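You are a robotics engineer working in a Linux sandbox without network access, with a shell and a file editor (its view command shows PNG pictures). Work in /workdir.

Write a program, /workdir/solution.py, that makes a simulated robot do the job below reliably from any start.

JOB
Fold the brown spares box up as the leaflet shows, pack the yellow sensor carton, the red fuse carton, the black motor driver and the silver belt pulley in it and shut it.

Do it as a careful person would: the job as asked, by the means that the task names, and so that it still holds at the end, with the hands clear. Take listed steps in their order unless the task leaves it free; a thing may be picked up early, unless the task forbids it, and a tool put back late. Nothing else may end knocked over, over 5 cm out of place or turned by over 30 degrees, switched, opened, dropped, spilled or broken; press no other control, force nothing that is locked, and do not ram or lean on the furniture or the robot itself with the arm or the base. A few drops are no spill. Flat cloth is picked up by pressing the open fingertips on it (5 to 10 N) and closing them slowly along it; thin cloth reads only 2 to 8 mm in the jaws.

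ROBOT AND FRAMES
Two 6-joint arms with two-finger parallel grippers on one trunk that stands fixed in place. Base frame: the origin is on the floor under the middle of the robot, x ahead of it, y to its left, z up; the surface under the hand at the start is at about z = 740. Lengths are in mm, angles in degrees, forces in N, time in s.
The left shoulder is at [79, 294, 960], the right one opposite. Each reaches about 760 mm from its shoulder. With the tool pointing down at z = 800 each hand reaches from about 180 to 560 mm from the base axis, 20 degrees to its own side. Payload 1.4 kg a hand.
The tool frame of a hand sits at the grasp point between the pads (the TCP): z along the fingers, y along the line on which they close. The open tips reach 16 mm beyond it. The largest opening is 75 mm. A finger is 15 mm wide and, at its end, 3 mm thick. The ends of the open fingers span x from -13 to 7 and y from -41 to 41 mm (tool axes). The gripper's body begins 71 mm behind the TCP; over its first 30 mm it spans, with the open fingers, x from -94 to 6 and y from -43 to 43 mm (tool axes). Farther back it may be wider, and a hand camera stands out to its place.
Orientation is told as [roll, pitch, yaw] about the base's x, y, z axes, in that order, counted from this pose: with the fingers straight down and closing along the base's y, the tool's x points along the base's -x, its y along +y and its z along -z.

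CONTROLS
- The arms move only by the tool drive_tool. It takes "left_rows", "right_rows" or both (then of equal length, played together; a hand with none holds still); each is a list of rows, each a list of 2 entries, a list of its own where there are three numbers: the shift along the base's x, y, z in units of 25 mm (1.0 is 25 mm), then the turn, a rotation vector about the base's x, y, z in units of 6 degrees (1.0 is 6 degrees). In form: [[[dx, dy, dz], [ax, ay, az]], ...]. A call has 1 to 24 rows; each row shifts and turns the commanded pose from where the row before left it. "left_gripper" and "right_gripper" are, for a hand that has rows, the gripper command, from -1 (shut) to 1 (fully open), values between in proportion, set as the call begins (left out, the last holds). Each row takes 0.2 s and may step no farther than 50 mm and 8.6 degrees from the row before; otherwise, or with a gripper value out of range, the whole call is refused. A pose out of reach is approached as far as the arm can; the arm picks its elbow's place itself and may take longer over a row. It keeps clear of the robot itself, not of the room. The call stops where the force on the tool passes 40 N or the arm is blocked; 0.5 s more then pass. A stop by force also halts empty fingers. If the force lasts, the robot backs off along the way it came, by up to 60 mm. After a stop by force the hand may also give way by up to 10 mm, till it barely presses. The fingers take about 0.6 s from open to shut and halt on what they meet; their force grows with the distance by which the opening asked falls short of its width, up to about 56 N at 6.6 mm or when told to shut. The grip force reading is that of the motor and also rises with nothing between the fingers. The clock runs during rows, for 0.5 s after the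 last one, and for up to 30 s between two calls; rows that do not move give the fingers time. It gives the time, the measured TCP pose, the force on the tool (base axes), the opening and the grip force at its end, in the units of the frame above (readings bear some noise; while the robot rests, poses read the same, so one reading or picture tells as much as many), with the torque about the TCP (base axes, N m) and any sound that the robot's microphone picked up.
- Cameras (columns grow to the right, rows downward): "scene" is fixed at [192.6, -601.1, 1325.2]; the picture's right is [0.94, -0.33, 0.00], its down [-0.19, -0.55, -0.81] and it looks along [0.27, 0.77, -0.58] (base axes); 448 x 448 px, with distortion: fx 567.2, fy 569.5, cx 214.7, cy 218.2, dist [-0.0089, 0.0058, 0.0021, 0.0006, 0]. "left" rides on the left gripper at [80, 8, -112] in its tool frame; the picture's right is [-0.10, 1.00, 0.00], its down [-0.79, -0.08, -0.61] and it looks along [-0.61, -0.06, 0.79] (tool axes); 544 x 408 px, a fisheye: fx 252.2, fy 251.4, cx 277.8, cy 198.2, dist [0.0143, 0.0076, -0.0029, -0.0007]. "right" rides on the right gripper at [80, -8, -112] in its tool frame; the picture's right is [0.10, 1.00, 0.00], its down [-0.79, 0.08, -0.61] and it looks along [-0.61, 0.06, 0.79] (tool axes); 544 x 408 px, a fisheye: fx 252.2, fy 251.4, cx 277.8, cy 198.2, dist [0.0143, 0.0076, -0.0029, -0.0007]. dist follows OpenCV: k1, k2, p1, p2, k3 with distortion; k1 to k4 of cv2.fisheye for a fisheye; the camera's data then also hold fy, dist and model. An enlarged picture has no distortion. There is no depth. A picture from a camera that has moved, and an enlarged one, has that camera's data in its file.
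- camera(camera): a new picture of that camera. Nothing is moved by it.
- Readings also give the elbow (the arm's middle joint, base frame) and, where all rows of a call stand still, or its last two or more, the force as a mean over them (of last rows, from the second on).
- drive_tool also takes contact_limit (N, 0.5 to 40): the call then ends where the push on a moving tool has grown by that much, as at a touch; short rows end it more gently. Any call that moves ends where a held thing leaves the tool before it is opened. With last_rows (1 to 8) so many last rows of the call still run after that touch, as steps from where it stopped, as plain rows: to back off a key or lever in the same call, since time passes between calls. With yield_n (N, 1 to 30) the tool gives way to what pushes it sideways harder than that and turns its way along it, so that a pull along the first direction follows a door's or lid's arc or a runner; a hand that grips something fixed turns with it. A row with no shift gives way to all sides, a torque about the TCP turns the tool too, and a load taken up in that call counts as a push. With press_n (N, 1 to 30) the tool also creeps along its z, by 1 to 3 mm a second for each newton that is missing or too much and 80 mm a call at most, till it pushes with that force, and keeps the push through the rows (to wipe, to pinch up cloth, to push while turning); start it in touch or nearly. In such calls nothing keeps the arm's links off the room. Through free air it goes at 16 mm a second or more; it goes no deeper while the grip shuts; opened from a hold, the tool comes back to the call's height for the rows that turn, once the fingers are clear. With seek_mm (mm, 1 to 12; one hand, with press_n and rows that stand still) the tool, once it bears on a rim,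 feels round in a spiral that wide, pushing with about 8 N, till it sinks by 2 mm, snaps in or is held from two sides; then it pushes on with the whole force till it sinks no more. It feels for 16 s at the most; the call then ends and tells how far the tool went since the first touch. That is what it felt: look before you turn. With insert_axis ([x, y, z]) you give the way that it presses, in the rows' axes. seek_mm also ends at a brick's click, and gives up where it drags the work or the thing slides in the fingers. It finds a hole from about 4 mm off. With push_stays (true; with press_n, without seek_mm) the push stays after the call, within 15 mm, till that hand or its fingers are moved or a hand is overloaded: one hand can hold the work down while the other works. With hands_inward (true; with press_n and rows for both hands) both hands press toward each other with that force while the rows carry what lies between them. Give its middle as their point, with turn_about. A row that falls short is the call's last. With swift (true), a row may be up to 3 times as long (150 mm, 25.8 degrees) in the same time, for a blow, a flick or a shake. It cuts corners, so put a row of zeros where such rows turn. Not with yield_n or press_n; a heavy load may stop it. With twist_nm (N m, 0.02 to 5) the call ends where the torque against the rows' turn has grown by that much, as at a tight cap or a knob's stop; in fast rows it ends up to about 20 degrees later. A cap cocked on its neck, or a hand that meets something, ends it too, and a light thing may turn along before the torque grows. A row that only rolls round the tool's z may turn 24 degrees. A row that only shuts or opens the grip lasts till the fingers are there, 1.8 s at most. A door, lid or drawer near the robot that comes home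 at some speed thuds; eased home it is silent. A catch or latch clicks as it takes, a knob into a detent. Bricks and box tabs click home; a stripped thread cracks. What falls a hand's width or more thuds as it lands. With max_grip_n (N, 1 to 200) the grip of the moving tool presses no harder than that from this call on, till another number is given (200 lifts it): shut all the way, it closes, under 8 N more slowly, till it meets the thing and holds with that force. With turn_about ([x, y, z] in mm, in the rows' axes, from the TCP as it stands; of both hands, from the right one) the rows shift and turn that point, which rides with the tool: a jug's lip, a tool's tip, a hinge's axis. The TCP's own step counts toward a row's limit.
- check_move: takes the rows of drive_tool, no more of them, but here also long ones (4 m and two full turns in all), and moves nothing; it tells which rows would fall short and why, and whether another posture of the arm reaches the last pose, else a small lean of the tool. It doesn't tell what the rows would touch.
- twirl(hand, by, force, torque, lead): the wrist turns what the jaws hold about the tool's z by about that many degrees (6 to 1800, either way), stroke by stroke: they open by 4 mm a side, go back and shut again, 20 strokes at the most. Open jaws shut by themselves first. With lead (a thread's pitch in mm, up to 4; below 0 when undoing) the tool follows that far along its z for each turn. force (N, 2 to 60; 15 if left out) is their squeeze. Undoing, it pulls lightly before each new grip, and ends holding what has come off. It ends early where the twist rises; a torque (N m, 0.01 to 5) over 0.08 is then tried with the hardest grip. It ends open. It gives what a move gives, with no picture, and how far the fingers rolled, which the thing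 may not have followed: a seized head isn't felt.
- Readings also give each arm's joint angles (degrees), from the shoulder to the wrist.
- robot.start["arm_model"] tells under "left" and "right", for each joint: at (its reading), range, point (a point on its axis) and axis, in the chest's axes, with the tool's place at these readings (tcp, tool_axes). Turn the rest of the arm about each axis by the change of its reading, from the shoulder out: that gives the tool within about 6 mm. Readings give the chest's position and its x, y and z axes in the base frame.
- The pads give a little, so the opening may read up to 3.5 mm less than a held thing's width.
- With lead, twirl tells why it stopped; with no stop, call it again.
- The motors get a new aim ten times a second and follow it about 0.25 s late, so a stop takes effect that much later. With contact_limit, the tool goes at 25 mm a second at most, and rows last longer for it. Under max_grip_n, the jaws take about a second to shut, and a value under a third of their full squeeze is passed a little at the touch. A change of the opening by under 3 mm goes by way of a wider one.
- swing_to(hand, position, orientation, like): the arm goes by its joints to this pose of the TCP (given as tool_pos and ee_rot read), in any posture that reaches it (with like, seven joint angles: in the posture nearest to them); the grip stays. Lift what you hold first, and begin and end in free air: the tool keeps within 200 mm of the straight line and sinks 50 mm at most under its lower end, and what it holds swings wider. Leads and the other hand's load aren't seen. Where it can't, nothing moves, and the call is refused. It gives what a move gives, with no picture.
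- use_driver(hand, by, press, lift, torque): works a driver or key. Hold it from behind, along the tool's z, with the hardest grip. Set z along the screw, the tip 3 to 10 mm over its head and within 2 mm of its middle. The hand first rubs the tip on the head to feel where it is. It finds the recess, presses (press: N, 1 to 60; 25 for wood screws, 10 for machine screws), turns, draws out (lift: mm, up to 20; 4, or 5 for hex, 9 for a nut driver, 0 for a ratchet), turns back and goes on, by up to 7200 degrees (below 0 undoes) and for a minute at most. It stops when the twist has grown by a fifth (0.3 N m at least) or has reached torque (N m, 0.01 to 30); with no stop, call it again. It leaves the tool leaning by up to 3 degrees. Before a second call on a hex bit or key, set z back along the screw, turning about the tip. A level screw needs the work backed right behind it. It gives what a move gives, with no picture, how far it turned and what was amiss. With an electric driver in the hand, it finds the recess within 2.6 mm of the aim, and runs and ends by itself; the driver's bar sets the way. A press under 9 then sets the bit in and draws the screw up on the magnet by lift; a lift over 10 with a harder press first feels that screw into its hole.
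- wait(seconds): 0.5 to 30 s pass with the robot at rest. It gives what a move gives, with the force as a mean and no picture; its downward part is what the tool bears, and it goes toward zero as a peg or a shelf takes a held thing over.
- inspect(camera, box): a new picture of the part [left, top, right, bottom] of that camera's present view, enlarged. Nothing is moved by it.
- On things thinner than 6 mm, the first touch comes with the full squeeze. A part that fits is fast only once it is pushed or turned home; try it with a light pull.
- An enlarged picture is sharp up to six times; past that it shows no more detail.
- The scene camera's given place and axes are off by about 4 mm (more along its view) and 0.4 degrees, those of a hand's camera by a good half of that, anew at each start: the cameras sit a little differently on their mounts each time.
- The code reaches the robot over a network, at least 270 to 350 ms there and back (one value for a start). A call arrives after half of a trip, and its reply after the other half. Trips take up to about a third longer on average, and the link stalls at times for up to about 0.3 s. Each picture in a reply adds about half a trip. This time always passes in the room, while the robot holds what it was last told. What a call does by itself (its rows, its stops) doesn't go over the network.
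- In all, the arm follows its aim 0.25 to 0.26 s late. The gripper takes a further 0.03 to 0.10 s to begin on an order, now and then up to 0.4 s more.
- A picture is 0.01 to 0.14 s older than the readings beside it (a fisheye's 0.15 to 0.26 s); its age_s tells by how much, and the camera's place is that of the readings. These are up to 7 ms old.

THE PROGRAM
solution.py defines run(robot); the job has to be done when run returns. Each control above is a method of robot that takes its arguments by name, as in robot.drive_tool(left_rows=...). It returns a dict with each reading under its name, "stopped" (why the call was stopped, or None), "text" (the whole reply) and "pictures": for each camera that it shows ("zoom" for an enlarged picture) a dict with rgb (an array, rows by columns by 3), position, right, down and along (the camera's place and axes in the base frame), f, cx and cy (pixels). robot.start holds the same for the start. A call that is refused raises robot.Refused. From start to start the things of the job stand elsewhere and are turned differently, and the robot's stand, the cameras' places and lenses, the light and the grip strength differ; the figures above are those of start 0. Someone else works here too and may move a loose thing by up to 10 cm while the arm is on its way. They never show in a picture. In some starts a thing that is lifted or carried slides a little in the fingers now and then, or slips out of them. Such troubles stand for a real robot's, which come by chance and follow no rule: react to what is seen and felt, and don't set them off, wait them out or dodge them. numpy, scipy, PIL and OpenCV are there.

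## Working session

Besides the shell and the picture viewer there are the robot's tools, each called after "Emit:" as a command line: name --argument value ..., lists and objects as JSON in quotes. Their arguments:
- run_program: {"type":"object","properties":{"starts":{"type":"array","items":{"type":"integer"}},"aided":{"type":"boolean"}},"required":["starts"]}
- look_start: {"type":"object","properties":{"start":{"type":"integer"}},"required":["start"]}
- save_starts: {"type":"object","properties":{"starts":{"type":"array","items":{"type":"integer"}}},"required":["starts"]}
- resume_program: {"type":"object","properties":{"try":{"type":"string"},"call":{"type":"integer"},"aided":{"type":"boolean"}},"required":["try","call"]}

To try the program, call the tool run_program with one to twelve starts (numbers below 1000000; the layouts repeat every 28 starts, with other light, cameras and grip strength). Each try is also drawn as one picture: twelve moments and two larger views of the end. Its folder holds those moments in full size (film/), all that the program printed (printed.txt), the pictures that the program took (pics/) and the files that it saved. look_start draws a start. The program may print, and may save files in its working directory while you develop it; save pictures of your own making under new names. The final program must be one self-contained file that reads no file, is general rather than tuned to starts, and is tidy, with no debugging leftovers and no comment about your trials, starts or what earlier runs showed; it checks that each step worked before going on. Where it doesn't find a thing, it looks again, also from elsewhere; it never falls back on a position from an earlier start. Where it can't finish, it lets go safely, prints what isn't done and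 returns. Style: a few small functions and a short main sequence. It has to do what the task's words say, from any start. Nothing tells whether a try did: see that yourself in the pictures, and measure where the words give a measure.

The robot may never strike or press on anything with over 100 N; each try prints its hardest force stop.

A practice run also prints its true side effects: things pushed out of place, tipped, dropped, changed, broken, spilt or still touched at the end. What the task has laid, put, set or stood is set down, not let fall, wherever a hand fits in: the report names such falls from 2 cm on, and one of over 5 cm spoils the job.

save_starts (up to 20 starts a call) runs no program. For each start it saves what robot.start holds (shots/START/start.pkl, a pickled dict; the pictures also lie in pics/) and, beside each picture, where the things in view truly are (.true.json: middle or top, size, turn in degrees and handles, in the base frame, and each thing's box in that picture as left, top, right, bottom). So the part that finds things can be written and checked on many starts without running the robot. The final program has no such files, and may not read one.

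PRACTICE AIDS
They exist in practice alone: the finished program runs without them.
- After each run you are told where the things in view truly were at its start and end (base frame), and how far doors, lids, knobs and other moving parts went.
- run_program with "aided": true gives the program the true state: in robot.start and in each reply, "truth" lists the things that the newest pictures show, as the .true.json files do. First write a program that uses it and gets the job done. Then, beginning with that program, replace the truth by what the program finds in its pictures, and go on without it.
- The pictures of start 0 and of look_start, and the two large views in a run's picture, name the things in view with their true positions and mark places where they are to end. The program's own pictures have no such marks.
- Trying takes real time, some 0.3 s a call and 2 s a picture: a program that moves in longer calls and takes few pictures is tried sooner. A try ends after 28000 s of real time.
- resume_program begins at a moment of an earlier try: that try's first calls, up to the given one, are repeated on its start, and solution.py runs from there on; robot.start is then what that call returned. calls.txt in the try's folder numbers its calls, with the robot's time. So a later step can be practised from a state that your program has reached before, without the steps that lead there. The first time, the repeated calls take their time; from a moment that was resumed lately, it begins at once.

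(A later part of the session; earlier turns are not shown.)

```bash
cd /workdir; cat src/g_lid.py src/h_main.py; cat dev/dbg.py
```

```text
# ---------------------------------------------------------------------------- the lid

def lid_angles(back, total, flap=0):
    return {"back wall": back, "lid": total - back, "flap": flap}


def lid_total(cell):
    """The angle by which the lid has turned, from 0 when flat to 180 when shut."""
    return cell.angle("back wall") + cell.angle("lid")


def lift_lid(cell, last=72, end_flap=35):
    """Holds the box by its front wall, and draws the lid up by its flap so that it stays off the mat."""
    hold, ways = Way((0, 73, 28), stance(180, 10), pace=15), []
    for total in np.linspace(lid_total(cell), last, 9):
        flap = np.interp(total, [0, last], [85, end_flap])
        point = on_panel(cell, "flap", (0, -288, CARD / 2), lid_angles(0.9 * total, total, flap))[0]
        force = turn(-U * total) @ (UP - np.interp(total, [5, 25], [0, 4]) * V) * min(total / 8, 1)
        ways.append(Way(point, stance(180, 22, total + flap - 90), force=force, pace=16))
    grips = {"left": hold, "right": ways[0]}
    cell.move({hand: [way._replace(point=way.point + 60 * UP, pace=30)] * 2 + [way] for hand, way in grips.items()}, {"left": 44, "right": 64})
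    cell.move({"left": [hold._replace(force=-5 * UP)]}, dict.fromkeys(HANDS, 0), hold=4)
    cell.move({"right": ways, "left": [hold._replace(force=2 * V - 5 * UP)]})
    cell.pause(SETTING_TIME)
    rest = ways[4]._replace(force=(0, 0, 0))
    cell.move({"right": [*ways[-2:4:-1], rest], "left": [hold]})
    cell.move({"right": [rest] * 3 + [rest._replace(point=rest.point + 55 * UP)],
               "left": [hold] * 3 + [hold._replace(point=hold.point + 60 * UP, pace=30), waiting("left", 130)]}, dict.fromkeys(HANDS, 60))


def cradle(cell, total, push=0.0):
    """The right hand's way: its upper finger turns the lid, and in the end its lower one backs the back wall."""
    lean = np.interp(total, [140, 158, 180], [46, 33, 12])
    back = np.interp(total, [lid_total(cell), 135], [cell.angle("back wall"), 90])
    corner = on_panel(cell, "lid", (0, -270, 0), lid_angles(back, total))[0]
    depth = np.interp(total, [65, 120, 160, 180], [45, 76, 74, 68])
    force = turn(-U * total) @ UP * np.interp(total, [60, 130], [0.8, 2]) + push * V
    point = corner + depth * turn(-U * max(total, 105 - lean)) @ V
    return Way(np.maximum(point, [0, -999, 80 * np.sin(lean * RAD) + 8]), stance(180, 5, -lean), CORNER + 39.5 * V, force, 14)


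def fingertip(point, force=(0, 0, 0), pace=8):
    """The left hand's way, with shut fingers that lean away from the front of the box."""
    return Way(point, stance(180, 5, 28), CORNER - 2.3 * V, force, pace)


def stop(push=0.0):
    return fingertip((0, 78.5, 42), -push * V)


def bring_lid_over(cell, last=156):
    totals = np.linspace(lid_total(cell), 125, 10)
    ways = [cradle(cell, total) for total in totals]
    behind = ways[0]._replace(point=ways[0].point - 55 * V, force=(0, 0, 0), pace=30)
    cell.move({"right": [behind._replace(point=behind.point + 80 * UP), behind],
               "left": [fingertip((0, 110, 80), pace=30), fingertip((0, 95, 42), pace=20), stop()]}, {"left": 0, "right": 75})
    cell.move({"right": ways, "left": [stop(0.5)]})
    cell.move({"right": [cradle(cell, 135, 2)], "left": [stop(2.5)]})
    cell.move({"right": [cradle(cell, 140, 3)], "left": [stop(3.5)]})
    cell.move({"right": [cradle(cell, total, 3) for total in np.linspace(146, last, 3)]})
    cell.move({"right": [cradle(cell, last)], "left": [stop(), fingertip((0, 125, 50), pace=20), fingertip((0, 125, 95), pace=20)]})


def tuck(cell, total, flap, push):
    point, axes = on_panel(cell, "flap", (0, -292, 0), lid_angles(90, total, flap))
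    return fingertip(point, push * axes[:, 2])


def tuck_flap(cell):
    """Takes the lid by a fingertip on its flap, bends the flap in and leads it down inside the front wall."""
    first, total = cell.angle("flap"), lid_total(cell)
    push = (125 - first) / 14
    landing = [tuck(cell, total - 9, first, 0), tuck(cell, total, first + 5, 0.5)]
    cell.move({"left": [landing[0]._replace(point=landing[0].point + 30 * V, pace=20), *landing]})
    cell.move({"left": [tuck(cell, 156, flap, push * part) for flap, part in zip(np.linspace(first + 20, 114, 4), (0.3, 0.55, 0.8, 1))],
               "right": [cradle(cell, 156, part * push) for part in (0.3, 0.55, 0.8, 1)]})
    cell.move({"left": [tuck(cell, 164, 114, push), tuck(cell, 172, 110, push)], "right": [cradle(cell, 164, push), cradle(cell, 174, push)]})
    cell.move({"left": [tuck(cell, 170, 90, 0), fingertip((0, 95, 75))], "right": [cradle(cell, 176, 1)]})


def press_lid(cell):
    ways = press_ways(np.array([0, 48, WALL]), stance(180, 5, 15), 6)
    cell.move({"left": [ways[0]._replace(point=(0, 90, 105)), ways[0]._replace(point=(0, 48, 105)), ways[1]._replace(pace=6), *ways[2:]],
               "right": [cradle(cell, 176, 1)]})
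    cell.pause(SETTING_TIME)
    away = cradle(cell, 172)
    cell.move({"right": [away._replace(point=away.point + 50 * UP - 30 * V, force=(0, 0, 0)), waiting("right", 155)]})
    cell.move({"left": [*ways[2::-1], waiting("left", 130)]})


def shut_lid(cell):
    if lid_total(cell) < 20:
        lift_lid(cell)
        cell.expect("lid", 3)
        cell.expect("flap", 60, 12)
    cell.move({"right": [Way((0, -260, 200), abreast("right", 10))]}, {"right": 75})
    cell.look("right", ["back wall"], leeway=5)
    bring_lid_over(cell)
    cell.expect("back wall", 90, 1)
    cell.expect("lid", 63, 5)
    cell.expect("flap", cell.angle("flap"), 5)
    cell.look("left", leeway=4)
    tuck_flap(cell)
    press_lid(cell)
    for name in "lid", "flap", "far wing", "near wing":
        cell.expect(name, 90, 2)
    cell.move({"left": [Way((-20, 40, 110), stance(180, 10))]}, {"left": 75}, hold=3)
    cell.look("left", ["lid"], leeway=5)
    if cell.angle("lid") < 84:
        cell.expect("back wall", 60, 15)
        cell.expect("lid", 40, 15)
        cell.expect("flap", 60, 15)
        raise Trouble("the lid springs open")


# ---------------------------------------------------------------------------- making room

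# Where the box is best worked on (x, y, yaw), how far off that will do, and where fingers must find the mat
Stage = namedtuple("Stage", "ideal leeway landings")
FOR_WALLS = Stage((396, 50, 0), (9, 35, 4), [(151, 10, 0), (-151, -10, 0), (0, 199, 0), (0, -170, 0)])
FOR_FLAPS = Stage((388, 90, 0), (16, 65, 5), [(139, -215, 0), (-139, -215, 0), (0, -328, 0)])
FOR_LID = Stage((382, 45, 0), (18, 32, 5), [(-80, 70, 0), (-80, -70, 0)])
DRAG_SPOTS = {"left": [("inner wall", 0, 160), ("inner wall", 60, 160), ("far front ear", 110, 100), ("floor", 0, 35)],
              "right": [("flap", 0, -290), ("flap", 50, -285), ("far wing", 100, -220), ("lid", 0, -215),
                        ("lid", 45, -165), ("back wall", 0, -105)]}


def box_outline(cell):
    """The card's rim as it is folded now, in the box frame."""
    turns, shifts = folded(cell.state[ANGLES])
    return np.einsum("nij,nj->ni", turns[CONTOUR[2]], CONTOUR[0]) + shifts[CONTOUR[2]]


def work_pose(cell, table, stage):
    """The best pose of the box for a stage; its present one if that is nearly as good."""
    outline = box_outline(cell)

    def cost(pose):
        cramped = np.r_[16 - read(table.room, laid(stage.landings, pose)), 16 - read(table.to_fixtures, laid(outline, pose)).min()]
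        return np.square(np.r_[(pose - stage.ideal) / stage.leeway, np.maximum(cramped, 0) / 4]).sum()

    poses = [stage.ideal + np.array([x, y, 0]) * stage.leeway for x in np.arange(-2, 2.1, 0.5) for y in np.arange(-2, 2.1, 0.2)]
    best, now = min(poses, key=cost), cell.state[POSE]
    return best if cost(now) > cost(best) + 2 else now


def swept(cell, stage, target):
    """Points that the card and the fingers come to while the box goes to a pose and is worked on there."""
    card = [laid(box_outline(cell), pose) for pose in np.linspace(cell.state[POSE], target, 5)[1:]]
    return np.vstack([*card, laid(np.multiply(stage.landings, 1.06), target)])


def slide(cell, table, target):
    """Drags the card by two spots that lie flat, under the fingertips, to a pose."""
    poses = np.linspace(cell.state[POSE], target, 7)
    down, along, up = {}, {}, {}
    for hand in HANDS:
        paths = [np.array([laid([u, v, CARD], pose) - TABLE * UP for pose in poses])
                 for panel, u, v in DRAG_SPOTS[hand] if all(cell.angle(name) < 15 for name in lineage(panel))]
        path = max(paths, key=lambda p: min(p[:, 0].min(), 235) + 5 * min(read(table.room, p).min(), 8))
        axes = abreast(hand, 10)
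        down[hand] = press_ways(path[0], axes, 7)
        along[hand] = [Way(b, axes, CORNER, 3.6 * (b - a) / (np.linalg.norm(b - a) + 0.5) - 7 * UP, 20) for a, b in zip(path, path[1:])]
        up[hand] = [Way(path[-1], axes, CORNER, -7 * UP), Way(path[-1], axes, CORNER), Way(path[-1] + 72 * UP, axes, CORNER)]
    for ways in down, along, up:
        cell.move(ways, dict.fromkeys(HANDS, 0), frame=BASE_FRAME)
    cell.forget(POSE, target, [15, 15, 5])


def make_room(cell, table, stage):
    """Lays aside the parts that are in a stage's way, and slides the box to where both hands can work round it."""
    fixed = set()
    for _ in range(8):
        stand_by(cell)
        table.watch([cell.look("left", leeway=8), cell.look("right")])
        target = work_pose(cell, table, stage)
        to_zone = distances(covered(swept(cell, stage, target)))
        in_way = [name for name in table.parts.keys() - fixed
                  if read(to_zone, table.footprint(name)).min() < 10 and not is_inside(cell, table, name, 95)]
        if in_way:
            zone = covered(np.vstack([swept(cell, s, work_pose(cell, table, s)) for s in (FOR_WALLS, FOR_FLAPS, FOR_LID)]))
            fixed.update(name for name in sorted(in_way) if not park(cell, table, name, zone))
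        elif np.array_equal(target, cell.state[POSE]):
            return
        else:
            slide(cell, table, target)


# ---------------------------------------------------------------------------- the job

def go_home(cell):
    pending = set(HANDS)
    for hand in HANDS * 2:
        with suppress(cell.robot.Refused):
            if hand in pending:
                cell.swing(hand, (320, 30 + 160 * OWN_SIDE[hand], 170), stance(180 - 10 * OWN_SIDE[hand]))
                pending.remove(hand)


def survey(cell):
    """Finds the blank, the parts and the free mat."""
    go_home(cell)
    views = [cell.find_blank("left"), cell.look("right")]
    for hand, way in LOOKOUTS[4:]:
        if not any(view.agreeing for view in views):
            cell.move({hand: [way], OTHER[hand]: [aside(OTHER[hand])]}, hold=2, frame=BASE_FRAME)
            views.append(cell.find_blank(hand))
    if not any(view.agreeing for view in views):
        raise Trouble("the blank is not to be seen")
    cell.move({hand: [Way((440, 40 + 180 * OWN_SIDE[hand], 140), stance(180, 25))] for hand in HANDS}, hold=2, frame=BASE_FRAME)
    return Table(cell, views + [cell.look(hand) for hand in HANDS])


def let_go(cell):
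    """Eases off, sets down what is carried, opens the fingers and takes both hands up and clear."""
    def shifted(hand, rise, force=0):
        place, axes, _ = cell.arms[hand].goal
        return [Way(place - BASE_FRAME[0] + rise * UP, axes, (0, 0, 0), -force * UP, 10)]

    for hand in HANDS:
        cell.resume(hand, cell.arms[hand].command)
    lowering = {hand: shifted(hand, 8 - cell.tip(hand, GRIP)[2], 2) for hand in HANDS if hand == cell.carrier}
    steps = [({hand: shifted(hand, 0) for hand in HANDS} | lowering, {}), ({}, {hand: min(cell.gap(hand) + 14, 75) for hand in HANDS})]
    steps += [({hand: shifted(hand, max(100 - cell.tip(hand)[2], 30))}, {}) for hand in HANDS]
    for ways, gaps in steps + [({hand: [aside(hand)]}, {}) for hand in HANDS]:
        with suppress(Trouble):
            cell.move(ways, gaps, hold=3, frame=BASE_FRAME, max_grip_n=200)
    cell.carrier = None
    go_home(cell)
    cell.move({}, dict.fromkeys(HANDS, 75), hold=3)


def attempt(cell, step, *args, room=None):
    """Does a step, after making room for it; after trouble it lets go, looks at the box and tries again."""
    for tries_left in range(3, -1, -1):
        try:
            if room:
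                make_room(cell, *room)
            return step(cell, *args)
        except (Trouble, cell.robot.Refused) as trouble:
            print("Trouble:", trouble)
            let_go(cell)
            if not tries_left:
                raise
            for hand in HANDS:
                cell.look(hand, leeway=15)


def job(table):
    """The steps in the leaflet's order: what each achieves, where the box lies for it, and how it is done."""
    return [("far side wall up", FOR_WALLS, raise_side, 1),
            ("near side wall up", FOR_WALLS, raise_side, -1),
            ("front ears in", FOR_WALLS, turn_ears_in, "front"),
            ("back ears in", FOR_WALLS, turn_ears_in, "back"),
            ("front wall rolled over", FOR_WALLS, raise_front),
            ("near wing up", FOR_FLAPS, raise_wing, -1),
            ("far wing up", FOR_FLAPS, raise_wing, 1),
            ("flap up", FOR_FLAPS, raise_flap),
            *[(name + " packed", None if k else FOR_LID, pack, table, name) for k, name in enumerate(PARTS)],
            ("parts checked", None, check_packing, table),
            ("lid shut", None, shut_lid)]


def run(robot):
    cell, steps = Cell(robot), job(None)
    try:
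        table = attempt(cell, survey)
        steps = job(table)
        while steps:
            _, stage, *step = steps[0]
            attempt(cell, *step, room=stage and (table, stage))
            print("Done:", steps.pop(0)[0])
        stand_by(cell)
    except (Trouble, robot.Refused):
        print("Not done:", ", ".join(step[0] for step in steps))
import pickle, time, re, numpy as np, cv2
from core import *
import core
np.set_printoptions(precision=1,suppress=True,linewidth=200)
def log(*a):
    with open('log.txt','a') as f: print(*a,file=f)
def I(v): return '('+','.join('%d'%round(x) for x in v)+')'
def overlay(view,state,path=None,scale=1.5):
    im=cv2.resize(view.lens['rgb'][...,::-1],None,fx=scale,fy=scale)
    for y in view.pixels(placed(state,RIM[0],RIM[2])[0]): cv2.circle(im,tuple(int(c) for c in (y+.5)*scale),0,(255,255,0),-1)
    if path: cv2.imwrite(path,im)
    return im
def short(n): return ''.join(w[0] for w in n.replace('right','near').replace('left','far').replace('lid wing','g').replace('wing','g').replace('lid flap','flap').split()).upper()
class Dev(Cell):
    trace=False; n=0
    def truth(s,r):
        t=r.get('truth') or []; last=s.__dict__.setdefault('last',{}); out=[]
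        for x in t:
            if 'now' in x and 'spares' in x['name']:
                k=short(x['name'][17:])
                if abs(x['now']-last.get(k,0))>1.9: last[k]=x['now']; out.append('%s=%.0f'%(k,x['now']))
            elif x['name']=='brown spares box':
                p=np.array([*x['centre'],(x['yaw']%360)-180,x['tilt']])
                if np.abs(p-last.get('pose',0)).max()>1.9: last['pose']=p; out.append(I(p))
        return ' '.join(out)
    def move(s,ways,gaps=None,hold=1,frame=None,**kw):
        if s.trace and len(ways)==1:
            (h,ws),=ways.items()
            if len(ws)>s.trace:
                for i in range(0,len(ws),s.trace): s.move({h:ws[i:i+s.trace]},gaps,0,frame)
                return
        try: Cell.move(s,ways,gaps,hold,frame,**kw)
        except Trouble as e:
            log('TROUBLE',e,[l[:200] for l in s.reply['text'].split('\n') if 'short' in l]); raise
        o,F=frame or box_frame(s.state); o2,F2=box_frame(s.state)
        snd=[]
        log('t%.0f'%s.reply['t'],*['%s%se%s%s'%(h[0],I(w[-1].point),I((o2+F2@s.tip(h,w[-1].tip)-o)@F-w[-1].point),(' g%.2g'%s.gap(h) if .5<s.gap(h)<74 else '')+(' b%.1f'%s.borne(h) if s.arms[h].spring.any() else '')) for h,w in ways.items() if len(w)],s.truth(s.reply),*snd)
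    def drive(s,*a):
        r=Cell.drive(s,*a)
        if s.reply['stopped']: log('[blocked]' if 'blocked' in s.reply['stopped'] else '[left tool]')
        for l in s.reply['text'].split('\n'):
            if re.search('sound|heard|click|thud',l): log('SOUND',l[:150],[k for k in s.reply if 'sound' in k])
        return r
    def update(s,hand,view,guess,leeway):
        b=s.state.copy(); Cell.update(s,hand,view,guess,leeway); s.n+=1
        overlay(view,s.state,'pics/fit%03d.jpg'%s.n)
        log(' L%d'%s.n,hand[0],view.agreeing,I(s.state[POSE]),*['%s=%.0f'%(short(n),a) for n,a,o in zip(NAMES,s.state[ANGLES],s.__dict__.setdefault('seen',np.zeros(len(NAMES)))) if abs(a-o)>1.9]); s.seen=s.state[ANGLES].copy()
        return view
    def zoom(s,pt=(0,0,20),half=170):
        o,F=box_frame(s.state); pic=s.scene; d=o+F@pt-pic['position']; z=d@pic['along']
        x=d@pic['right']/z*pic['f']+pic['cx']; y=d@pic['down']/z*pic['f']+pic['cy']; k=half/z*pic['f']
        r=s.robot.inspect(camera='scene',box=[int(max(0,x-k)),int(max(0,y-k)),int(min(448,x+k)),int(min(448,y+k))]); log('  zoom',s.truth(r))
    def borne(self, hand):
        arm = self.arms[hand]
        return (arm.joints + arm.spring - self.joints(hand)) * SERVO @ arm.spring / (arm.spring * SERVO @ arm.spring)
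    def snap(s,h): log('  snap',s.truth(s.robot.camera(camera=h)))
    def keep(s,name):
        s.ncalls=s.robot.n
        pickle.dump({k:v for k,v in s.__dict__.items() if k not in('robot','reply')},open(name+'.pkl','wb')); log('KEEP',name,'call',s.robot.n)
class Count:
    def __init__(s,r): s.r=r; s.n=0; s.start=r.start; s.Refused=r.Refused
    def __getattr__(s,k):
        def f(**kw):
            out=getattr(s.r,k)(**kw); s.n+=1; return out
        return f
def cell_for(robot,path=None,n0=0):
    robot=Count(robot)
    import os; os.makedirs('pics',exist_ok=True)
    if path is None:
        c=Dev(robot); c.scene={k:v for k,v in robot.start['pictures']['scene'].items() if k!='rgb'}; return c
    import glob; r,n=path.split('/')
    c=Dev.__new__(Dev); c.__dict__.update(pickle.load(open(glob.glob(f'/workdir/runs/{r}_*/{n}.pkl')[0],'rb'))); c.robot=robot; c.reply=robot.start; c.n=0; c.trace=False; c.clicks=0; c.carrier=None; [a.limits.__setitem__((2,0),LEAST_ELBOW) for a in c.arms.values()]; robot.n=getattr(c,'ncalls',n0)
    return c
def true_tip(c,h,tip):
    """tip place from the hand's picture, the box taken as known"""
    keep=c.state.copy(),c.doubt.copy()
    view=View(c.robot.camera(camera=h)['pictures'][h],c.arms[h].cast)
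    c.doubt=np.eye(len(c.state))*1e-4; c.forget(FAULTS[h][REMAINDER],0,[15,15,15,5,5,5])
    best=None
    for dz in (0,10,20):
        for dx in (-10,0,10):
            g=c.state.copy(); g[FAULTS[h][REMAINDER]]=[dx,0,dz,0,0,0]; f=c.fit(h,view,g,0)
            if best is None or f.agreeing>best.agreeing: best=f
    c.aim_camera(h,view,best.state); c.n+=1; overlay(view,best.state,'pics/fit%03d.jpg'%c.n)
    p,R=c.arms[h].true_pose(c.joints(h),best.state[FAULTS[h]]); o,F=box_frame(c.state)
    out='cam%d %s rem%s'%(best.agreeing,I((p+R@tip-o)@F),best.state[FAULTS[h][REMAINDER]].round(1))
    c.state,c.doubt=keep
    return out
def play(c,h):
    """true less read joint angles from the hand's picture, beyond the model, and the gravity loads"""
    keep=c.state.copy(),c.doubt.copy(); arm=c.arms[h]
    view=View(c.robot.camera(camera=h)['pictures'][h],arm.cast)
    c.doubt=np.eye(len(c.state))*1e-4; c.forget(FAULTS[h][REMAINDER],0,[1.5,1.5,1.5,.1,.1,.1]); k=FAULTS[h][:6]; c.forget(k,c.state[k],[.3,.4,.4,6,6,3])
    best=None
    for a in (0,3,-3,6):
        for b in (0,3,-3):
            g=c.state.copy(); g[k[3]]+=a; g[k[4]]+=b; f=c.fit(h,view,g,0)
            if best is None or f.agreeing>best.agreeing: best=f
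    q=c.joints(h); place,axes,rates,piv=arm.forward(q); m=place-axes@[44,0,100]
    loads=np.array([np.cross(m-piv[j],-0.0118*UP)@rates[3:,j] for j in (3,4,5)])
    out=best.agreeing,(best.state-keep[0])[k],loads,q-arm.joints
    c.state,c.doubt=keep
    return out
core.print=lambda *a: log('PRINT',*a)
def items(r):
    return ' '.join('%s%s'%(x['name'][:3],I([*x['centre'],x['yaw'],x.get('tilt',0)])) for x in r.get('truth') or [] if x['name'] in PARTS)
_watch=Table.watch
def watch(s,views):
    b={k:v.copy() for k,v in s.parts.items()}; _watch(s,views)
    log('  W',*['%s%s'%(k[:3],I(v)) for k,v in s.parts.items() if k not in b or np.abs(v-b[k])[:2].max()>2])
Table.watch=watch
_truth=Dev.truth
def truth2(s,r):
    out=_truth(s,r); last=s.last
    for x in r.get('truth') or []:
        if x['name'] in PARTS:
            p=np.array([*x['centre'],x['yaw'],x.get('tilt',0)])
            if np.abs(p-last.get(x['name'],0)).max()>1.9: last[x['name']]=p; out+=' '+x['name'][:3]+I(p)
    return out
Dev.truth=truth2
def full(robot,path=None,first=0,last=99):
    c=cell_for(robot,path)
    try:
        if not hasattr(c,'table'): c.table=attempt(c,survey); c.keep('s')
        for k,(name,stage,*step) in enumerate(job(c.table)):
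            if first<=k<=last:
                log('STEP',k,name)
                attempt(c,*step,room=stage and (c.table,stage)); c.zoom(); c.keep('k%d'%k)
        stand_by(c)
    except (Trouble,robot.Refused) as e: log('GAVE UP',e)
    return c
```

```bash
cd /workdir; ./lg 082_start29 0 1 | sed -E 's/t[0-9]+\|//g; s/ b0\.[89]//g' | cut -c1-3500; echo; echo ======; ./lg 082_start28 0 1 | sed -E 's/t[0-9]+\|//g; s/ b0\.[89]//g' | tail -c 3500; cat lg; cat sm
```

```text
/workdir/runs/082_start29
STEP 0 far side wall up|t14 l(0,155,115)e(-2,1,-1) r(0,-155,115)e(1,-1,-2)| L5 l 179 (403,45,-13)| L6 r 206 (401,52,-12)| W red(571,241,126) bla(599,-91,106) sil(590,-10,5)|t19 l(434,208,3)e(-2,1,-2) r(340,-232,3)e(-5,-1,-3) b0.7|t21 l(396,210,3)e(-9,4,-1) r(396,-240,3)e(15,4,-4) b0.3 (405,53,742,-3,0)|t24 l(396,210,75)e(-1,3,-2) r(396,-240,75)e(1,-1,-1)|t26 l(0,155,115)e(-2,2,-1) r(0,-155,115)e(-1,3,1)| L7 l 210 (395,51,-3)| L8 r 209 (397,53,-2)| W red(570,244,125) bla(600,-94,104) sil(592,-14,2)|t32 l(152,0,75)e(-4,-3,3) r(-44,-26,75)e(-1,-1,-1)| L9 r 226 (393,56,-2)|t35 r(-44,-26,3)e(-6,-1,-2)| L10 l 157 (392,50,-3)|t40 l(152,0,0)e(-2,0,-2)|t43 l(134,0,-2)e(4,-2,3) r(-44,-26,3)e(-4,2,0)|t46 l(124,0,31)e(4,0,-5) (400,53,741,-2,0) FS=30|t48 l(152,0,75)e(4,-1,8) r(-44,-26,3)e(-6,1,-1) FS=9| L11 l 159 (390,47,-2) FS=8|t54 l(152,20,0)e(1,1,-1) g40 FS=1|t60 l(80,20,39)e(0,0,-1) g40 r(-44,-26,3)e(-8,3,-2) (398,52,741,-1,0) FS=91|t61 l(67,20,33)e(-2,0,0) g40 FS=116|t62 l(57,20,24)e(-1,-1,2) g40 FS=135|[blocked]|t67 l(47,20,6)e(32,3,-4) g40 r(-44,-26,3)e(-8,3,-1) (396,51,741,0,0) FS=94|t74 l(68,20,33)e(6,3,-8) g40 (393,50,741,1,0)|t76 l(152,20,75)e(-11,-5,-5) g40 r(-44,-26,3)e(-12,1,-2) FS=73| L12 l 177 (382,46,1) FS=89 FFE=-31 FBE=-23|t79 r(-44,-26,75)e(-1,-4,-4)| zoom|KEEP k0 call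 39|STEP 1 near side wall up|t84 l(0,155,115)e(-6,1,-8) r(0,-155,115)e(-4,-3,-7)| L13 l 157 (383,49,2) FS=86 FFE=-9| L14 r 178 (384,48,2) FS=84 FFE=-7| W red(569,247,125) bla(598,-98,103) sil(590,-19,0)|t89 l(379,208,3)e(-7,0,-4) b0.6 r(393,-242,3)e(-5,-5,-6) b0.5|t91 l(396,210,3)e(-18,1,-4) b1.1 r(396,-240,3)e(-8,-6,-5) b0.7 (396,49,741,1,0)|t94 l(396,210,75)e(-7,3,-8) r(396,-240,75)e(-5,-7,-9)|t96 l(0,155,115)e(-5,1,-6) r(0,-155,115)e(-3,-6,-4)| L15 l 159 (389,50,1) FS=81| L16 r 187 (389,50,2)| W bla(598,-94,102) sil(592,-14,-9)|t102 r(-152,0,75)e(-2,-3,-8) l(33,26,75)e(-5,2,-5)| L17 l 148 (386,47,0) FS=78|t105 l(33,26,3)e(-5,-4,0)| L18 r 115 (384,51,1)|t110 r(-152,0,0)e(-3,-4,-2)|t113 r(-134,0,-2)e(-1,-10,-2) l(33,26,3)e(-5,-6,-1) (394,50,741,1,0)|t116 r(-124,0,31)e(-7,-10,-13) NS=26|t119 r(-152,0,75)e(-1,-3,-5) l(33,26,3)e(-4,-4,1) NS=7| L19 r 114 (382,53,1) NS=7|t124 r(-152,-20,0)e(-3,-3,-2) g40|t130 r(-81,-20,37)e(-39,-3,-12) g41 b2.1 l(33,26,3)e(-2,-6,-1) NS=42|t132 r(-104,-20,31)e(-16,-3,-7) g41 b1.3 NS=40|t133 r(-105,-20,30)e(-14,-3,-6) g41 b1.2|[blocked]|t136 r(-104,-20,31)e(37,23,26) g40 b0.2 (400,50,741,4,0) NS=20|t139 r(-61,-20,29)e(40,-3,8) g40 b-0.2|t141 r(-47,-20,6)e(12,-21,-4) g40 l(33,26,3)e(-2,-4,0)|t148 r(-68,-20,33)e(6,1,1) g40|t150 r(-152,-20,75)e(8,1,3) g40 l(33,26,3)e(-3,-4,0)| L20 r 75 (384,46,3) NS=33 NFE=-24 NBE=-37|t157 r(-81,-20,37)e(35,6,12) g40 b-0.2 l(33,26,3)e(-6,0,-2)|t160 r(-47,-20,6)e(9,-18,-5) g40 l(33,26,3)e(-6,0,-1)|t167 r(-68,-20,33)e(6,2,-1) g40|t169 r(-152,-20,75)e(7,3,1) g40 l(33,26,3)e(-5,1,-1)| L21 r 77 (385,45,3) NS=31 NFE=-35|t176 r(-81,-20,37)e(-8,3,1) g40 b1.1 l(33,26,3)e(-6,1,-1) NS=81|t177 r(-74,-20,36)e(-1,2,2) g40 NS=98|t178 r(-64,-20,30)e(2,4,4) g40 NS=118|t180 r(-57,-20,24)e(0,3,-1) g40 NS=134|t182 r(-47,-20,6)e(-5,8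,11) g40 b1.1 l(33,26,3)e(-6,2,-1) NS=149 NBE=-32 NFE=-32|t189 r(-68,-20,33)e(1,4,1) g40 NS=114 NBE=-41 NFE=-41|t191 r(-152,-20,75)e(4,2,0) g40 l(33,26,3)e(-5,2,-1) NS=93| L22 r 133 (390,48,4) NS=93 NFE=-41 NBE=-43|t194 l(33,26,75)e(2,5,-4)| zoom|KEEP k1 call 90|

======
-8) g35 red(544,274,786,-1,1)|t80 l(540,280,7)e(-2,1,4) g35 b1.1 red(545,275,751,0,2)|t81 l(540,280,8)e(-4,3,2) g45 b1.4 red(545,275,750,0,0)|t84 l(540,280,80)e(1,4,-6) g46| L12 l 0 (290,131,24)| W yel(522,174,94)|t90 r(547,-124,80)e(2,2,3) l(300,280,130)e(3,0,2)| L13 r 69 (291,132,25)| W bla(588,-222,0) sil(549,-124,-4)|t95 r(549,-124,8)e(-3,-1,1) g67 b1.0|t97 r(549,-124,8)e(-2,-1,0) g38 b1.0|t98 r(549,-124,26)e(-5,-3,-12) g38 sil(543,-136,754,10,2)|t101 r(508,-296,56)e(-6,-2,-9) g38 sil(501,-308,788,9,1)|t105 r(508,-296,7)e(-5,-2,1) g37 b1.0 sil(502,-307,750,9,0)|t106 r(508,-296,8)e(-4,-3,0) g48 b1.0 sil(502,-304,750,9,0)|t109 r(508,-296,80)e(-1,-2,-6) g48| L14 r 62 (289,133,25)| W|t118 l(522,174,80)e(1,-2,4) r(300,-280,130)e(0,0,0)| L15 l 181 (291,132,24)| W yel(522,178,94)|t122 l(522,178,8)e(-2,-2,1) g60 b1.0|t124 l(522,178,8)e(-1,-2,1) g31 b1.2|t126 l(522,178,26)e(-5,-1,-9) g31 yel(519,173,755,-87,2)|t130 l(444,360,56)e(-3,-1,-5) g31 yel(446,353,790,-1,1)|t134 l(444,360,7)e(-4,0,3) g31 b1.1 yel(445,353,750,-1,1)|t135 l(444,360,8)e(-4,-4,2) g42 b1.5|t138 l(444,360,80)e(-1,-2,-5) g41| L16 l 106 (291,136,24)| W yel(440,359,0)|t145 l(0,155,115)e(2,-1,1) r(0,-155,115)e(-2,0,1)| L17 l 161 (288,135,24)| L18 r 202 (289,136,24)| W red(540,280,-2)|t150 l(278,306,3)e(-4,0,-2) b0.7 r(408,-128,3)e(-2,-2,-2)|t153 l(456,210,3)e(13,-4,-2) b0.5 r(396,-240,3)e(1,-6,-1) (388,60,742,2,0)|t156 l(456,210,75)e(-3,-1,-3) r(396,-240,75)e(-1,-1,-3) (382,61,742,3,0)|t158 l(0,155,115)e(-2,-1,-2) r(0,-155,115)e(-2,1,0)| L19 l 201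 (382,64,4)| L20 r 226 (382,64,4)| W red(542,278,1)|t163 l(370,223,3)e(-1,-1,-2) r(404,-225,3)e(-2,-1,-2)|t165 l(396,210,3)e(2,0,-2) b0.7 r(396,-240,3)e(2,2,-1) (399,50,742,-1,0)|t168 l(396,210,75)e(-1,1,-2) r(396,-240,75)e(0,2,-2)|t170 l(0,155,115)e(-1,1,-1) r(0,-155,115)e(-1,2,-1)| L21 l 194 (399,54,0)| L22 r 219 (399,53,0)| W|t176 l(152,0,75)e(2,0,4) r(-44,-26,75)e(-1,-2,-4)| L23 r 238 (397,55,0)|t179 r(-44,-26,3)e(-4,-1,0)| L24 l 157 (396,52,0)|t184 l(152,0,0)e(-3,1,-1)|t187 l(134,0,-1)e(3,0,2) r(-44,-26,3)e(-3,2,1)|t190 l(124,0,32)e(3,-1,0) FS=37|t193 l(152,0,75)e(0,1,-3) r(-44,-26,3)e(-2,2,1) FS=15| L25 l 130 (398,48,0) FS=13|t198 l(152,20,0)e(3,-1,-1) g40 FS=2|t203 l(80,20,38)e(3,0,3) g40 b1.0 r(-44,-26,3)e(-3,5,1) FS=91|t205 l(70,20,34)e(-4,0,2) g40 FS=117|t206 l(57,20,24)e(-1,0,5) g40 b1.0 FS=135|t208 l(47,20,6)e(29,2,1) g41 b1.0 r(-44,-26,3)e(-1,4,1) FFE=-6 FBE=-6|t215 l(68,20,33)e(14,2,2) g40 FS=94 FFE=-1 FBE=-1|t217 l(152,20,75)e(0,-2,4) g40 r(-44,-26,3)e(-2,5,1) FS=79| L26 l 156 (397,51,0) FS=85 FFE=-35 FBE=-34|t220 r(-44,-26,75)e(2,2,0)| zoom|KEEP k0 call 98|STEP 1 near side wall up|t225 l(0,155,115)e(0,0,-3) r(0,-155,115)e(-1,-1,-3)| L27 l 176 (399,55,0) FS=81 FFE=-1 FBE=-32| L28 r 186 (399,53,0)| W|t231 r(-152,0,75)e(0,0,0) l(33,26,75)e(0,1,-2)| L29 l 150 (396,51,-1)|t234 l(33,26,3)e(-3,0,-1)| L30 r 102 (396,53,0)|t239 r(-152,0,0)e(-1,-3,-2)|t242 r(-134,0,-2)e(0,-4,-2) l(33,26,3)e(0,0,-2)|t245 r(-124,0,31)e(70,15,13) b0.1 NS=10|t248 r(-152,0,75)e(0,2,-2) l(33,26,3)e(-1,0,0)| L31 r 103 (397,53,0) NS=10|t254 r(-152,-20,0)e(-2,-3,-2) g40|t259 r(-81,-20,37)e(8,1,5) g40 b0.6 l(33,26,3)e(-1,-1,-1) NS=106|t261 r(-62,-20,29)e(9,2,3) g40 b0.6 NS=133|t263 r(-47,-20,6)e(9,5,11) g40 b1.1 l(33,26,3)e(-1,0,0) NS=161 NBE=-78 NFE=-78|t270 r(-68,-20,33)e(4,6,1) g40 NS=121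 NBE=-44 NFE=-44|t272 r(-152,-20,75)e(4,0,1) g40 l(33,26,3)e(-1,0,0) NS=94| L32 r 127 (399,52,0) NS=92 NFE=-43 NBE=-42|t275 l(33,26,75)e(4,2,0)| zoom|KEEP k1 call 122|
#!/bin/bash
# lg [run dir pattern] [first step] [last step]: log of a run
d=$(ls -d /workdir/runs/*${1}* | tail -1); echo $d
awk -v a=${2:--1} -v b=${3:-99} 'BEGIN{k=-1} /^STEP/{k=$2+0} k>=a&&k<=b' $d/log.txt | sed 's/  */ /g; s/ *$//' | tr '\n' '|'; echo
#!/bin/bash
# summary of the runs with this number
for d in /workdir/runs/${1}_*; do echo -n "$(basename $d): "; awk '/^t[0-9]/{t=$1} /^STEP/{printf "[%s %s] ",$2,t} /TROUBLE|PRINT|GAVE/{printf "%s; ",substr($0,1,130)} /SOUND/{printf "%s; ", (/click/?"click":substr($0,7,60))} END{print t}' $d/log.txt; done
```

```bash
cd /workdir; ./lg 082_start29 2 4 | sed -E 's/t[0-9]+\|/|/g; s/ b0\.[89]//g; s/t[0-9]+ //g' | cut -c1-9000
```

```text
/workdir/runs/082_start29
STEP 2 front ears in|l(0,155,115)e(-5,7,-6) r(0,-155,115)e(4,5,5)| L23 l 179 (391,48,4)| L24 r 213 (391,48,4) NBE=-41| W yel(591,108,69) red(568,243,126) bla(595,-99,100) sil(588,-20,7)|l(0,100,115)e(-7,6,-5) r(0,-170,75)e(2,0,0)|r(0,-170,3)e(-4,1,-4)| L25 l 212 (390,48,4)|l(94,110,28)e(-2,6,-4) g46|[left tool]|(406,52,742,3,0) FFE=4 FS=90|l(61,39,27)e(5,-7,-3) g7.6 (404,55,742,3,1) FFE=150 L=2 FS=88 BW=-3|[left tool]|l(42,74,28)e(3,-3,1) g6.8 FFE=92 L=0 BW=-0 FS=74|l(0,100,115)e(4,2,-1) g30 FFE=87| L26 l 185 (392,49,4) FFE=84|l(-105,101,28)e(4,-3,1) g46|NS=95|l(-51,99,28)e(-2,3,-1) g6.9 NFE=44 NS=92|l(-65,110,28)e(2,0,0) g6.8 NFE=25|l(0,100,115)e(2,-1,2) g30 NFE=11| L27 l 172 (393,52,3) NFE=10|l(-74,109,28)e(1,-1,2) g46||l(-66,46,27)e(0,-3,-2) g6.7 NFE=144 NS=91|l(-51,74,28)e(4,1,-1) g5.9 NFE=86|l(0,100,115)e(1,0,-2) g30 NFE=84| L28 l 180 (394,52,4) NFE=81|r(0,-170,75)e(-6,2,-4)| zoom|KEEP k2 call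 124|STEP 3 back ears in|l(0,155,115)e(2,3,2) r(0,-155,115)e(-7,0,-4)| L29 l 184 (394,53,4)| L30 r 196 (394,55,4)| W bla(595,-96,101) sil(588,-18,1)|r(0,-100,115)e(-8,0,-1) l(0,162,75)e(0,2,1)|l(0,162,3)e(-3,1,-4)| L31 r 196 (393,54,4) FBE=0|r(94,-110,28)e(-3,-1,1) g46|FBE=-3 FS=82|r(61,-39,27)e(2,7,-4) g6.5 FBE=150 FS=91|r(42,-74,28)e(-5,2,2) g6.2 FBE=88 FS=74|r(0,-100,115)e(-5,-3,-7) g30| L32 r 196 (393,56,4) FBE=93|r(71,-46,32)e(1,-28,0) g44 FBE=101 FS=69|r(82,-44,32)e(-1,-11,0) FBE=141 FS=62|r(0,-100,115)e(-2,2,-4) g44 FBE=90|r(-105,-101,28)e(-2,0,-1) g46||r(-51,-99,28)e(-4,-4,-2) g7.2 NBE=42|r(-65,-110,28)e(-2,-1,-3) g7.1 NBE=20|r(0,-100,115)e(-2,0,2) g30 NBE=9| L33 r 117 (395,55,4) FBE=102 NS=92 NBE=9|r(-77,-110,28)e(-1,0,0) g46||r(-66,-46,27)e(2,3,-2) g7.4 NBE=142|r(-51,-74,28)e(-3,-2,-5) g7.2 NBE=83 NS=85|r(0,-100,115)e(-1,0,-5) g30| L34 r 134 (396,53,4) NS=87 NBE=84|r(-71,-46,32)e(0,-1,0) g44 NBE=124|r(-82,-44,32)e(1,-3,0) g5.1 (407,55,742,5,0) NBE=172 NS=91|r(0,-100,115)e(-1,2,3) g44 NBE=102 NS=89|l(0,162,75)e(3,-2,2)| zoom|KEEP k3 call 164|STEP 4 front wall rolled over|l(0,155,115)e(0,-1,-2) r(0,-155,115)e(0,-3,-3)| L35 l 145 (398,51,5) NBE=102| L36 r 149 (399,52,5)| W red(571,241,125) bla(595,-100,102) sil(588,-21,4)|l(591,108,80)e(-3,2,6) r(300,-280,130)e(-2,1,3) FS=58| L37 l 35 (399,50,5)| W yel(594,106,69)|l(594,106,8)e(-2,1,10) g60 b1.4|l(594,106,8)e(-4,2,7) g34 b2.0 yel(602,113,750,-110,0)|l(594,106,26)e(-5,2,-5) g34 yel(599,113,754,-110,1)|l(476,312,80)e(0,4,-3) g34 yel(484,319,810,-179,13)|l(476,312,7)e(1,3,11) g34 b1.6 yel(485,319,753,-179,12)|l(476,312,8)e(-2,3,2) g44 b1.4 yel(485,320,750,-179,0)|l(476,312,80)e(-1,3,-4) g44|| L38 l 56 (402,53,6)| W yel(476,316,1)|l(0,155,115)e(-1,-1,0) r(0,-155,115)e(-2,2,5)| L39 l 160 (397,52,5)| L40 r 143 (397,53,5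)| W bla(592,-99,101) sil(584,-21,-14)|l(0,199,75)e(1,0,0) r(-4,-38,75)e(-3,-2,-4)| L41 r 197 (395,56,5)|r(-4,-38,3)e(-7,-1,-3) (412,55,741,5,0) FS=62| L42 l 170 (402,55,5)||l(0,199,0)e(-5,1,-2) b0.6|l(0,182,-2)e(-5,0,0) r(-4,-38,3)e(-11,-3,-4)|l(0,158,66)e(7,-33,0) b0.1|l(0,199,75)e(2,5,0) r(-4,-38,3)e(-11,-3,-3)| L43 l 162 (403,55,5)||l(0,199,0)e(-6,1,-3) b0.6|l(0,182,-3)e(-7,0,0) r(-4,-38,3)e(-11,-2,-4) (414,54,741,5,0)|l(0,158,65)e(4,-37,-2) b0.0|l(0,199,75)e(-2,-1,1) r(-4,-38,3)e(-11,-3,-4)| L44 l 165 (404,54,5)||l(0,199,0)e(-4,1,-3) b0.6|l(0,182,-3)e(-6,1,0) r(-4,-38,3)e(-12,-3,-4)|l(0,158,65)e(7,-32,1) b-0.0|l(0,199,75)e(1,-1,0) r(-4,-38,3)e(-12,-2,-4)| L45 l 156 (404,54,5)||l(0,199,0)e(-6,1,-3) b0.5|l(0,182,-3)e(-6,1,0) r(-4,-38,3)e(-11,-3,-4)|l(0,158,65)e(3,-35,-1) b0.0|l(0,199,75)e(1,1,0) r(-4,-38,3)e(-11,-3,-4)| L46 l 164 (406,54,5)||l(0,199,0)e(-9,1,-3) b0.5|l(0,182,-3)e(-8,1,0) r(-4,-38,3)e(-11,-3,-4)|l(0,158,65)e(2,-32,-2) b0.0|l(0,199,75)e(-1,2,0) r(-4,-38,3)e(-11,-3,-3) FBE=92| L47 l 154 (406,53,6)||l(0,199,0)e(-7,0,-3) b0.5|l(0,182,-3)e(-8,1,0) r(-4,-38,3)e(-12,-2,-4) (416,53,741,6,0)|l(0,158,65)e(-8,-4,0) IW=13 WT=14 FW=27|l(0,199,75)e(-1,0,1) r(-4,-38,3)e(-11,-2,-3) IW=-0 WT=-0 FW=6| L48 l 157 (406,53,6) FW=7||l(0,199,0)e(-4,1,-2) g40 b0.7|l(0,76,76)e(-2,-8,7) g40 b0.4 r(-4,-38,3)e(-10,-3,-3) IW=6 WT=7 FW=90 FFE=92 NFE=90|l(0,199,75)e(0,-1,2) g40 r(-4,-38,3)e(-11,-2,-3) IW=1 WT=1 FW=43 NFE=84| L49 l 143 (405,53,6) FW=43 WT=3|l(0,172,58)e(-2,0,1) g35 FFE=87|l(0,47,30)e(-7,-11,30) g35 b2.0 WT=62 IW=12 FW=92 NFE=131 FFE=133 NS=85 FS=66|l(0,66,21)e(-6,-13,37) g25 b5.3 IW=10 WT=65|r(0,-155,115)e(-2,1,-3) (418,53,741,6,0) WT=67 FW=97 NFE=140 FFE=148 NS=79 FS=73|l(0,67,12)e(-1,-16,40) g30 (420,51,741,6,0)|l(0,75,16)e(6,-34,37) (426,54,741,6,0) WT=69 FS=75 FBE=89|l(0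,73,16)e(6,-35,40) b5.6|l(0,78,7)e(2,-38,42) b1.8 NFE=143 FFE=151|l(0,73,10)e(7,-31,41) WT=72 NS=82|l(0,67,12)e(11,-20,40) g29 (432,49,741,5,0) FS=78|l(0,75,16)e(17,-36,36) (436,53,741,5,0) FW=95|l(0,73,16)e(18,-37,39) b5.4 WT=74|l(0,78,7)e(15,-40,42) b1.8|l(0,73,10)e(17,-33,41) FS=80|l(0,67,12)e(20,-32,38) g30 (438,59,741,5,0) IW=7 WT=79 FW=93 NFE=136 NS=85 FS=82|l(0,75,16)e(25,-41,33) (440,67,741,5,0) IW=12 NFE=126 FFE=148 FS=89 NS=88|l(0,73,16)e(27,-43,36) b4.9|l(0,78,7)e(23,-46,37) b1.6 IW=14 FFE=151 FS=92|l(0,73,10)e(25,-38,37) NFE=105|l(0,67,12)e(28,-36,35) g30 (442,80,741,5,0) IW=12 WT=81 FW=91 NFE=94|l(0,75,16)e(29,-30,32) FFE=147 NFE=90|l(0,73,16)e(31,-32,35) b4.9|l(0,78,7)e(27,-34,37) b1.6|l(0,73,10)e(29,-29,37)|l(0,100,115)e(-1,-2,-2) g44 (419,105,742,8,0) IW=1 WT=48 FW=56 NFE=88 FFE=91 FS=74| L50 l 120 (413,70,8) FW=-8 WT=89 IW=90|PRINT Trouble: the front wall's tabs do not hold|l(394,153,130)e(0,-1,-1) g44 r(420,-103,129)e(-1,0,-1)||l(394,153,160)e(0,-1,-1) g58|r(420,-103,159)e(-3,-1,-4) g14|l(300,280,130)e(2,0,3) g58|r(300,-280,130)e(1,1,1) g14|| L51 l 207 (413,71,7) WT=58 IW=37| L52 r 215 (411,105,8)|l(0,155,115)e(3,-1,0) r(0,-155,115)e(3,1,5)| L53 l 143 (422,51,7)| L54 r 124 (408,105,8)| W red(571,245,125) bla(594,-94,99) yel(476,319,2)|l(403,140,3)e(7,-6,41) b3.1 r(446,-182,3)e(-1,1,-4) b0.7 (422,113,741,7,0) IW=16 WT=81 FW=91 FFE=124 NFE=91 FS=92|l(396,85,3)e(25,6,43) b2.5 r(396,-240,3)e(-8,4,-2) (429,71,741,0,0) IW=21 WT=78 NFE=94|l(396,85,75)e(8,2,1) r(396,-240,75)e(1,4,-1) (414,58,742,2,0) IW=11 WT=63 FW=82 FFE=96 NFE=89 FS=78|l(0,155,115)e(3,-2,1) r(0,-155,115)e(1,3,3) (404,58,742,4,0) IW=7 WT=43 FW=49 FFE=91 NFE=87| L55 l 145 (404,14,4) FW=-4 IW=31| L56 r 133 (393,61,5)| W red(568,248,125) sil(586,-15,8)|l(0,155,115)e(2,-3,0) r(-4,-38,75)e(0,0,-4)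 FS=74|r(-4,-38,3)e(-2,1,-3) (414,59,741,5,0) FBE=87 FS=83| L57 l 202 (406,66,4) FW=53|l(0,120,69)e(0,0,3) g35|l(0,47,30)e(-1,-9,4) g35 b1.1 WT=99 FW=90 IW=33 FFE=93 NFE=90 FBE=90 FS=91|l(0,66,21)e(0,-10,6) g23 b1.6 IW=50|r(0,-155,115)e(2,0,-4) (416,64,741,5,0) FFE=90|l(0,67,12)e(3,-2,7) g30 (416,67,741,5,0) IW=54|l(0,75,16)e(6,-11,6) g8.7 (416,57,742,3,0) IW=109 WT=71 FS=88|l(0,73,16)e(6,-6,5) g9.1 b1.5 (415,60,742,3,0)|SOUND heard: click, click []|l(0,78,7)e(4,-11,11) g16 b1.1 IW=101 WT=80|l(0,73,10)e(3,-1,1) g10 (412,65,742,2,0)|l(0,100,115)e(2,-1,1) g44 IW=99| L58 l 162 (401,66,2) FW=91 WT=90 IW=90| zoom|KEEP k4 call 289|
```

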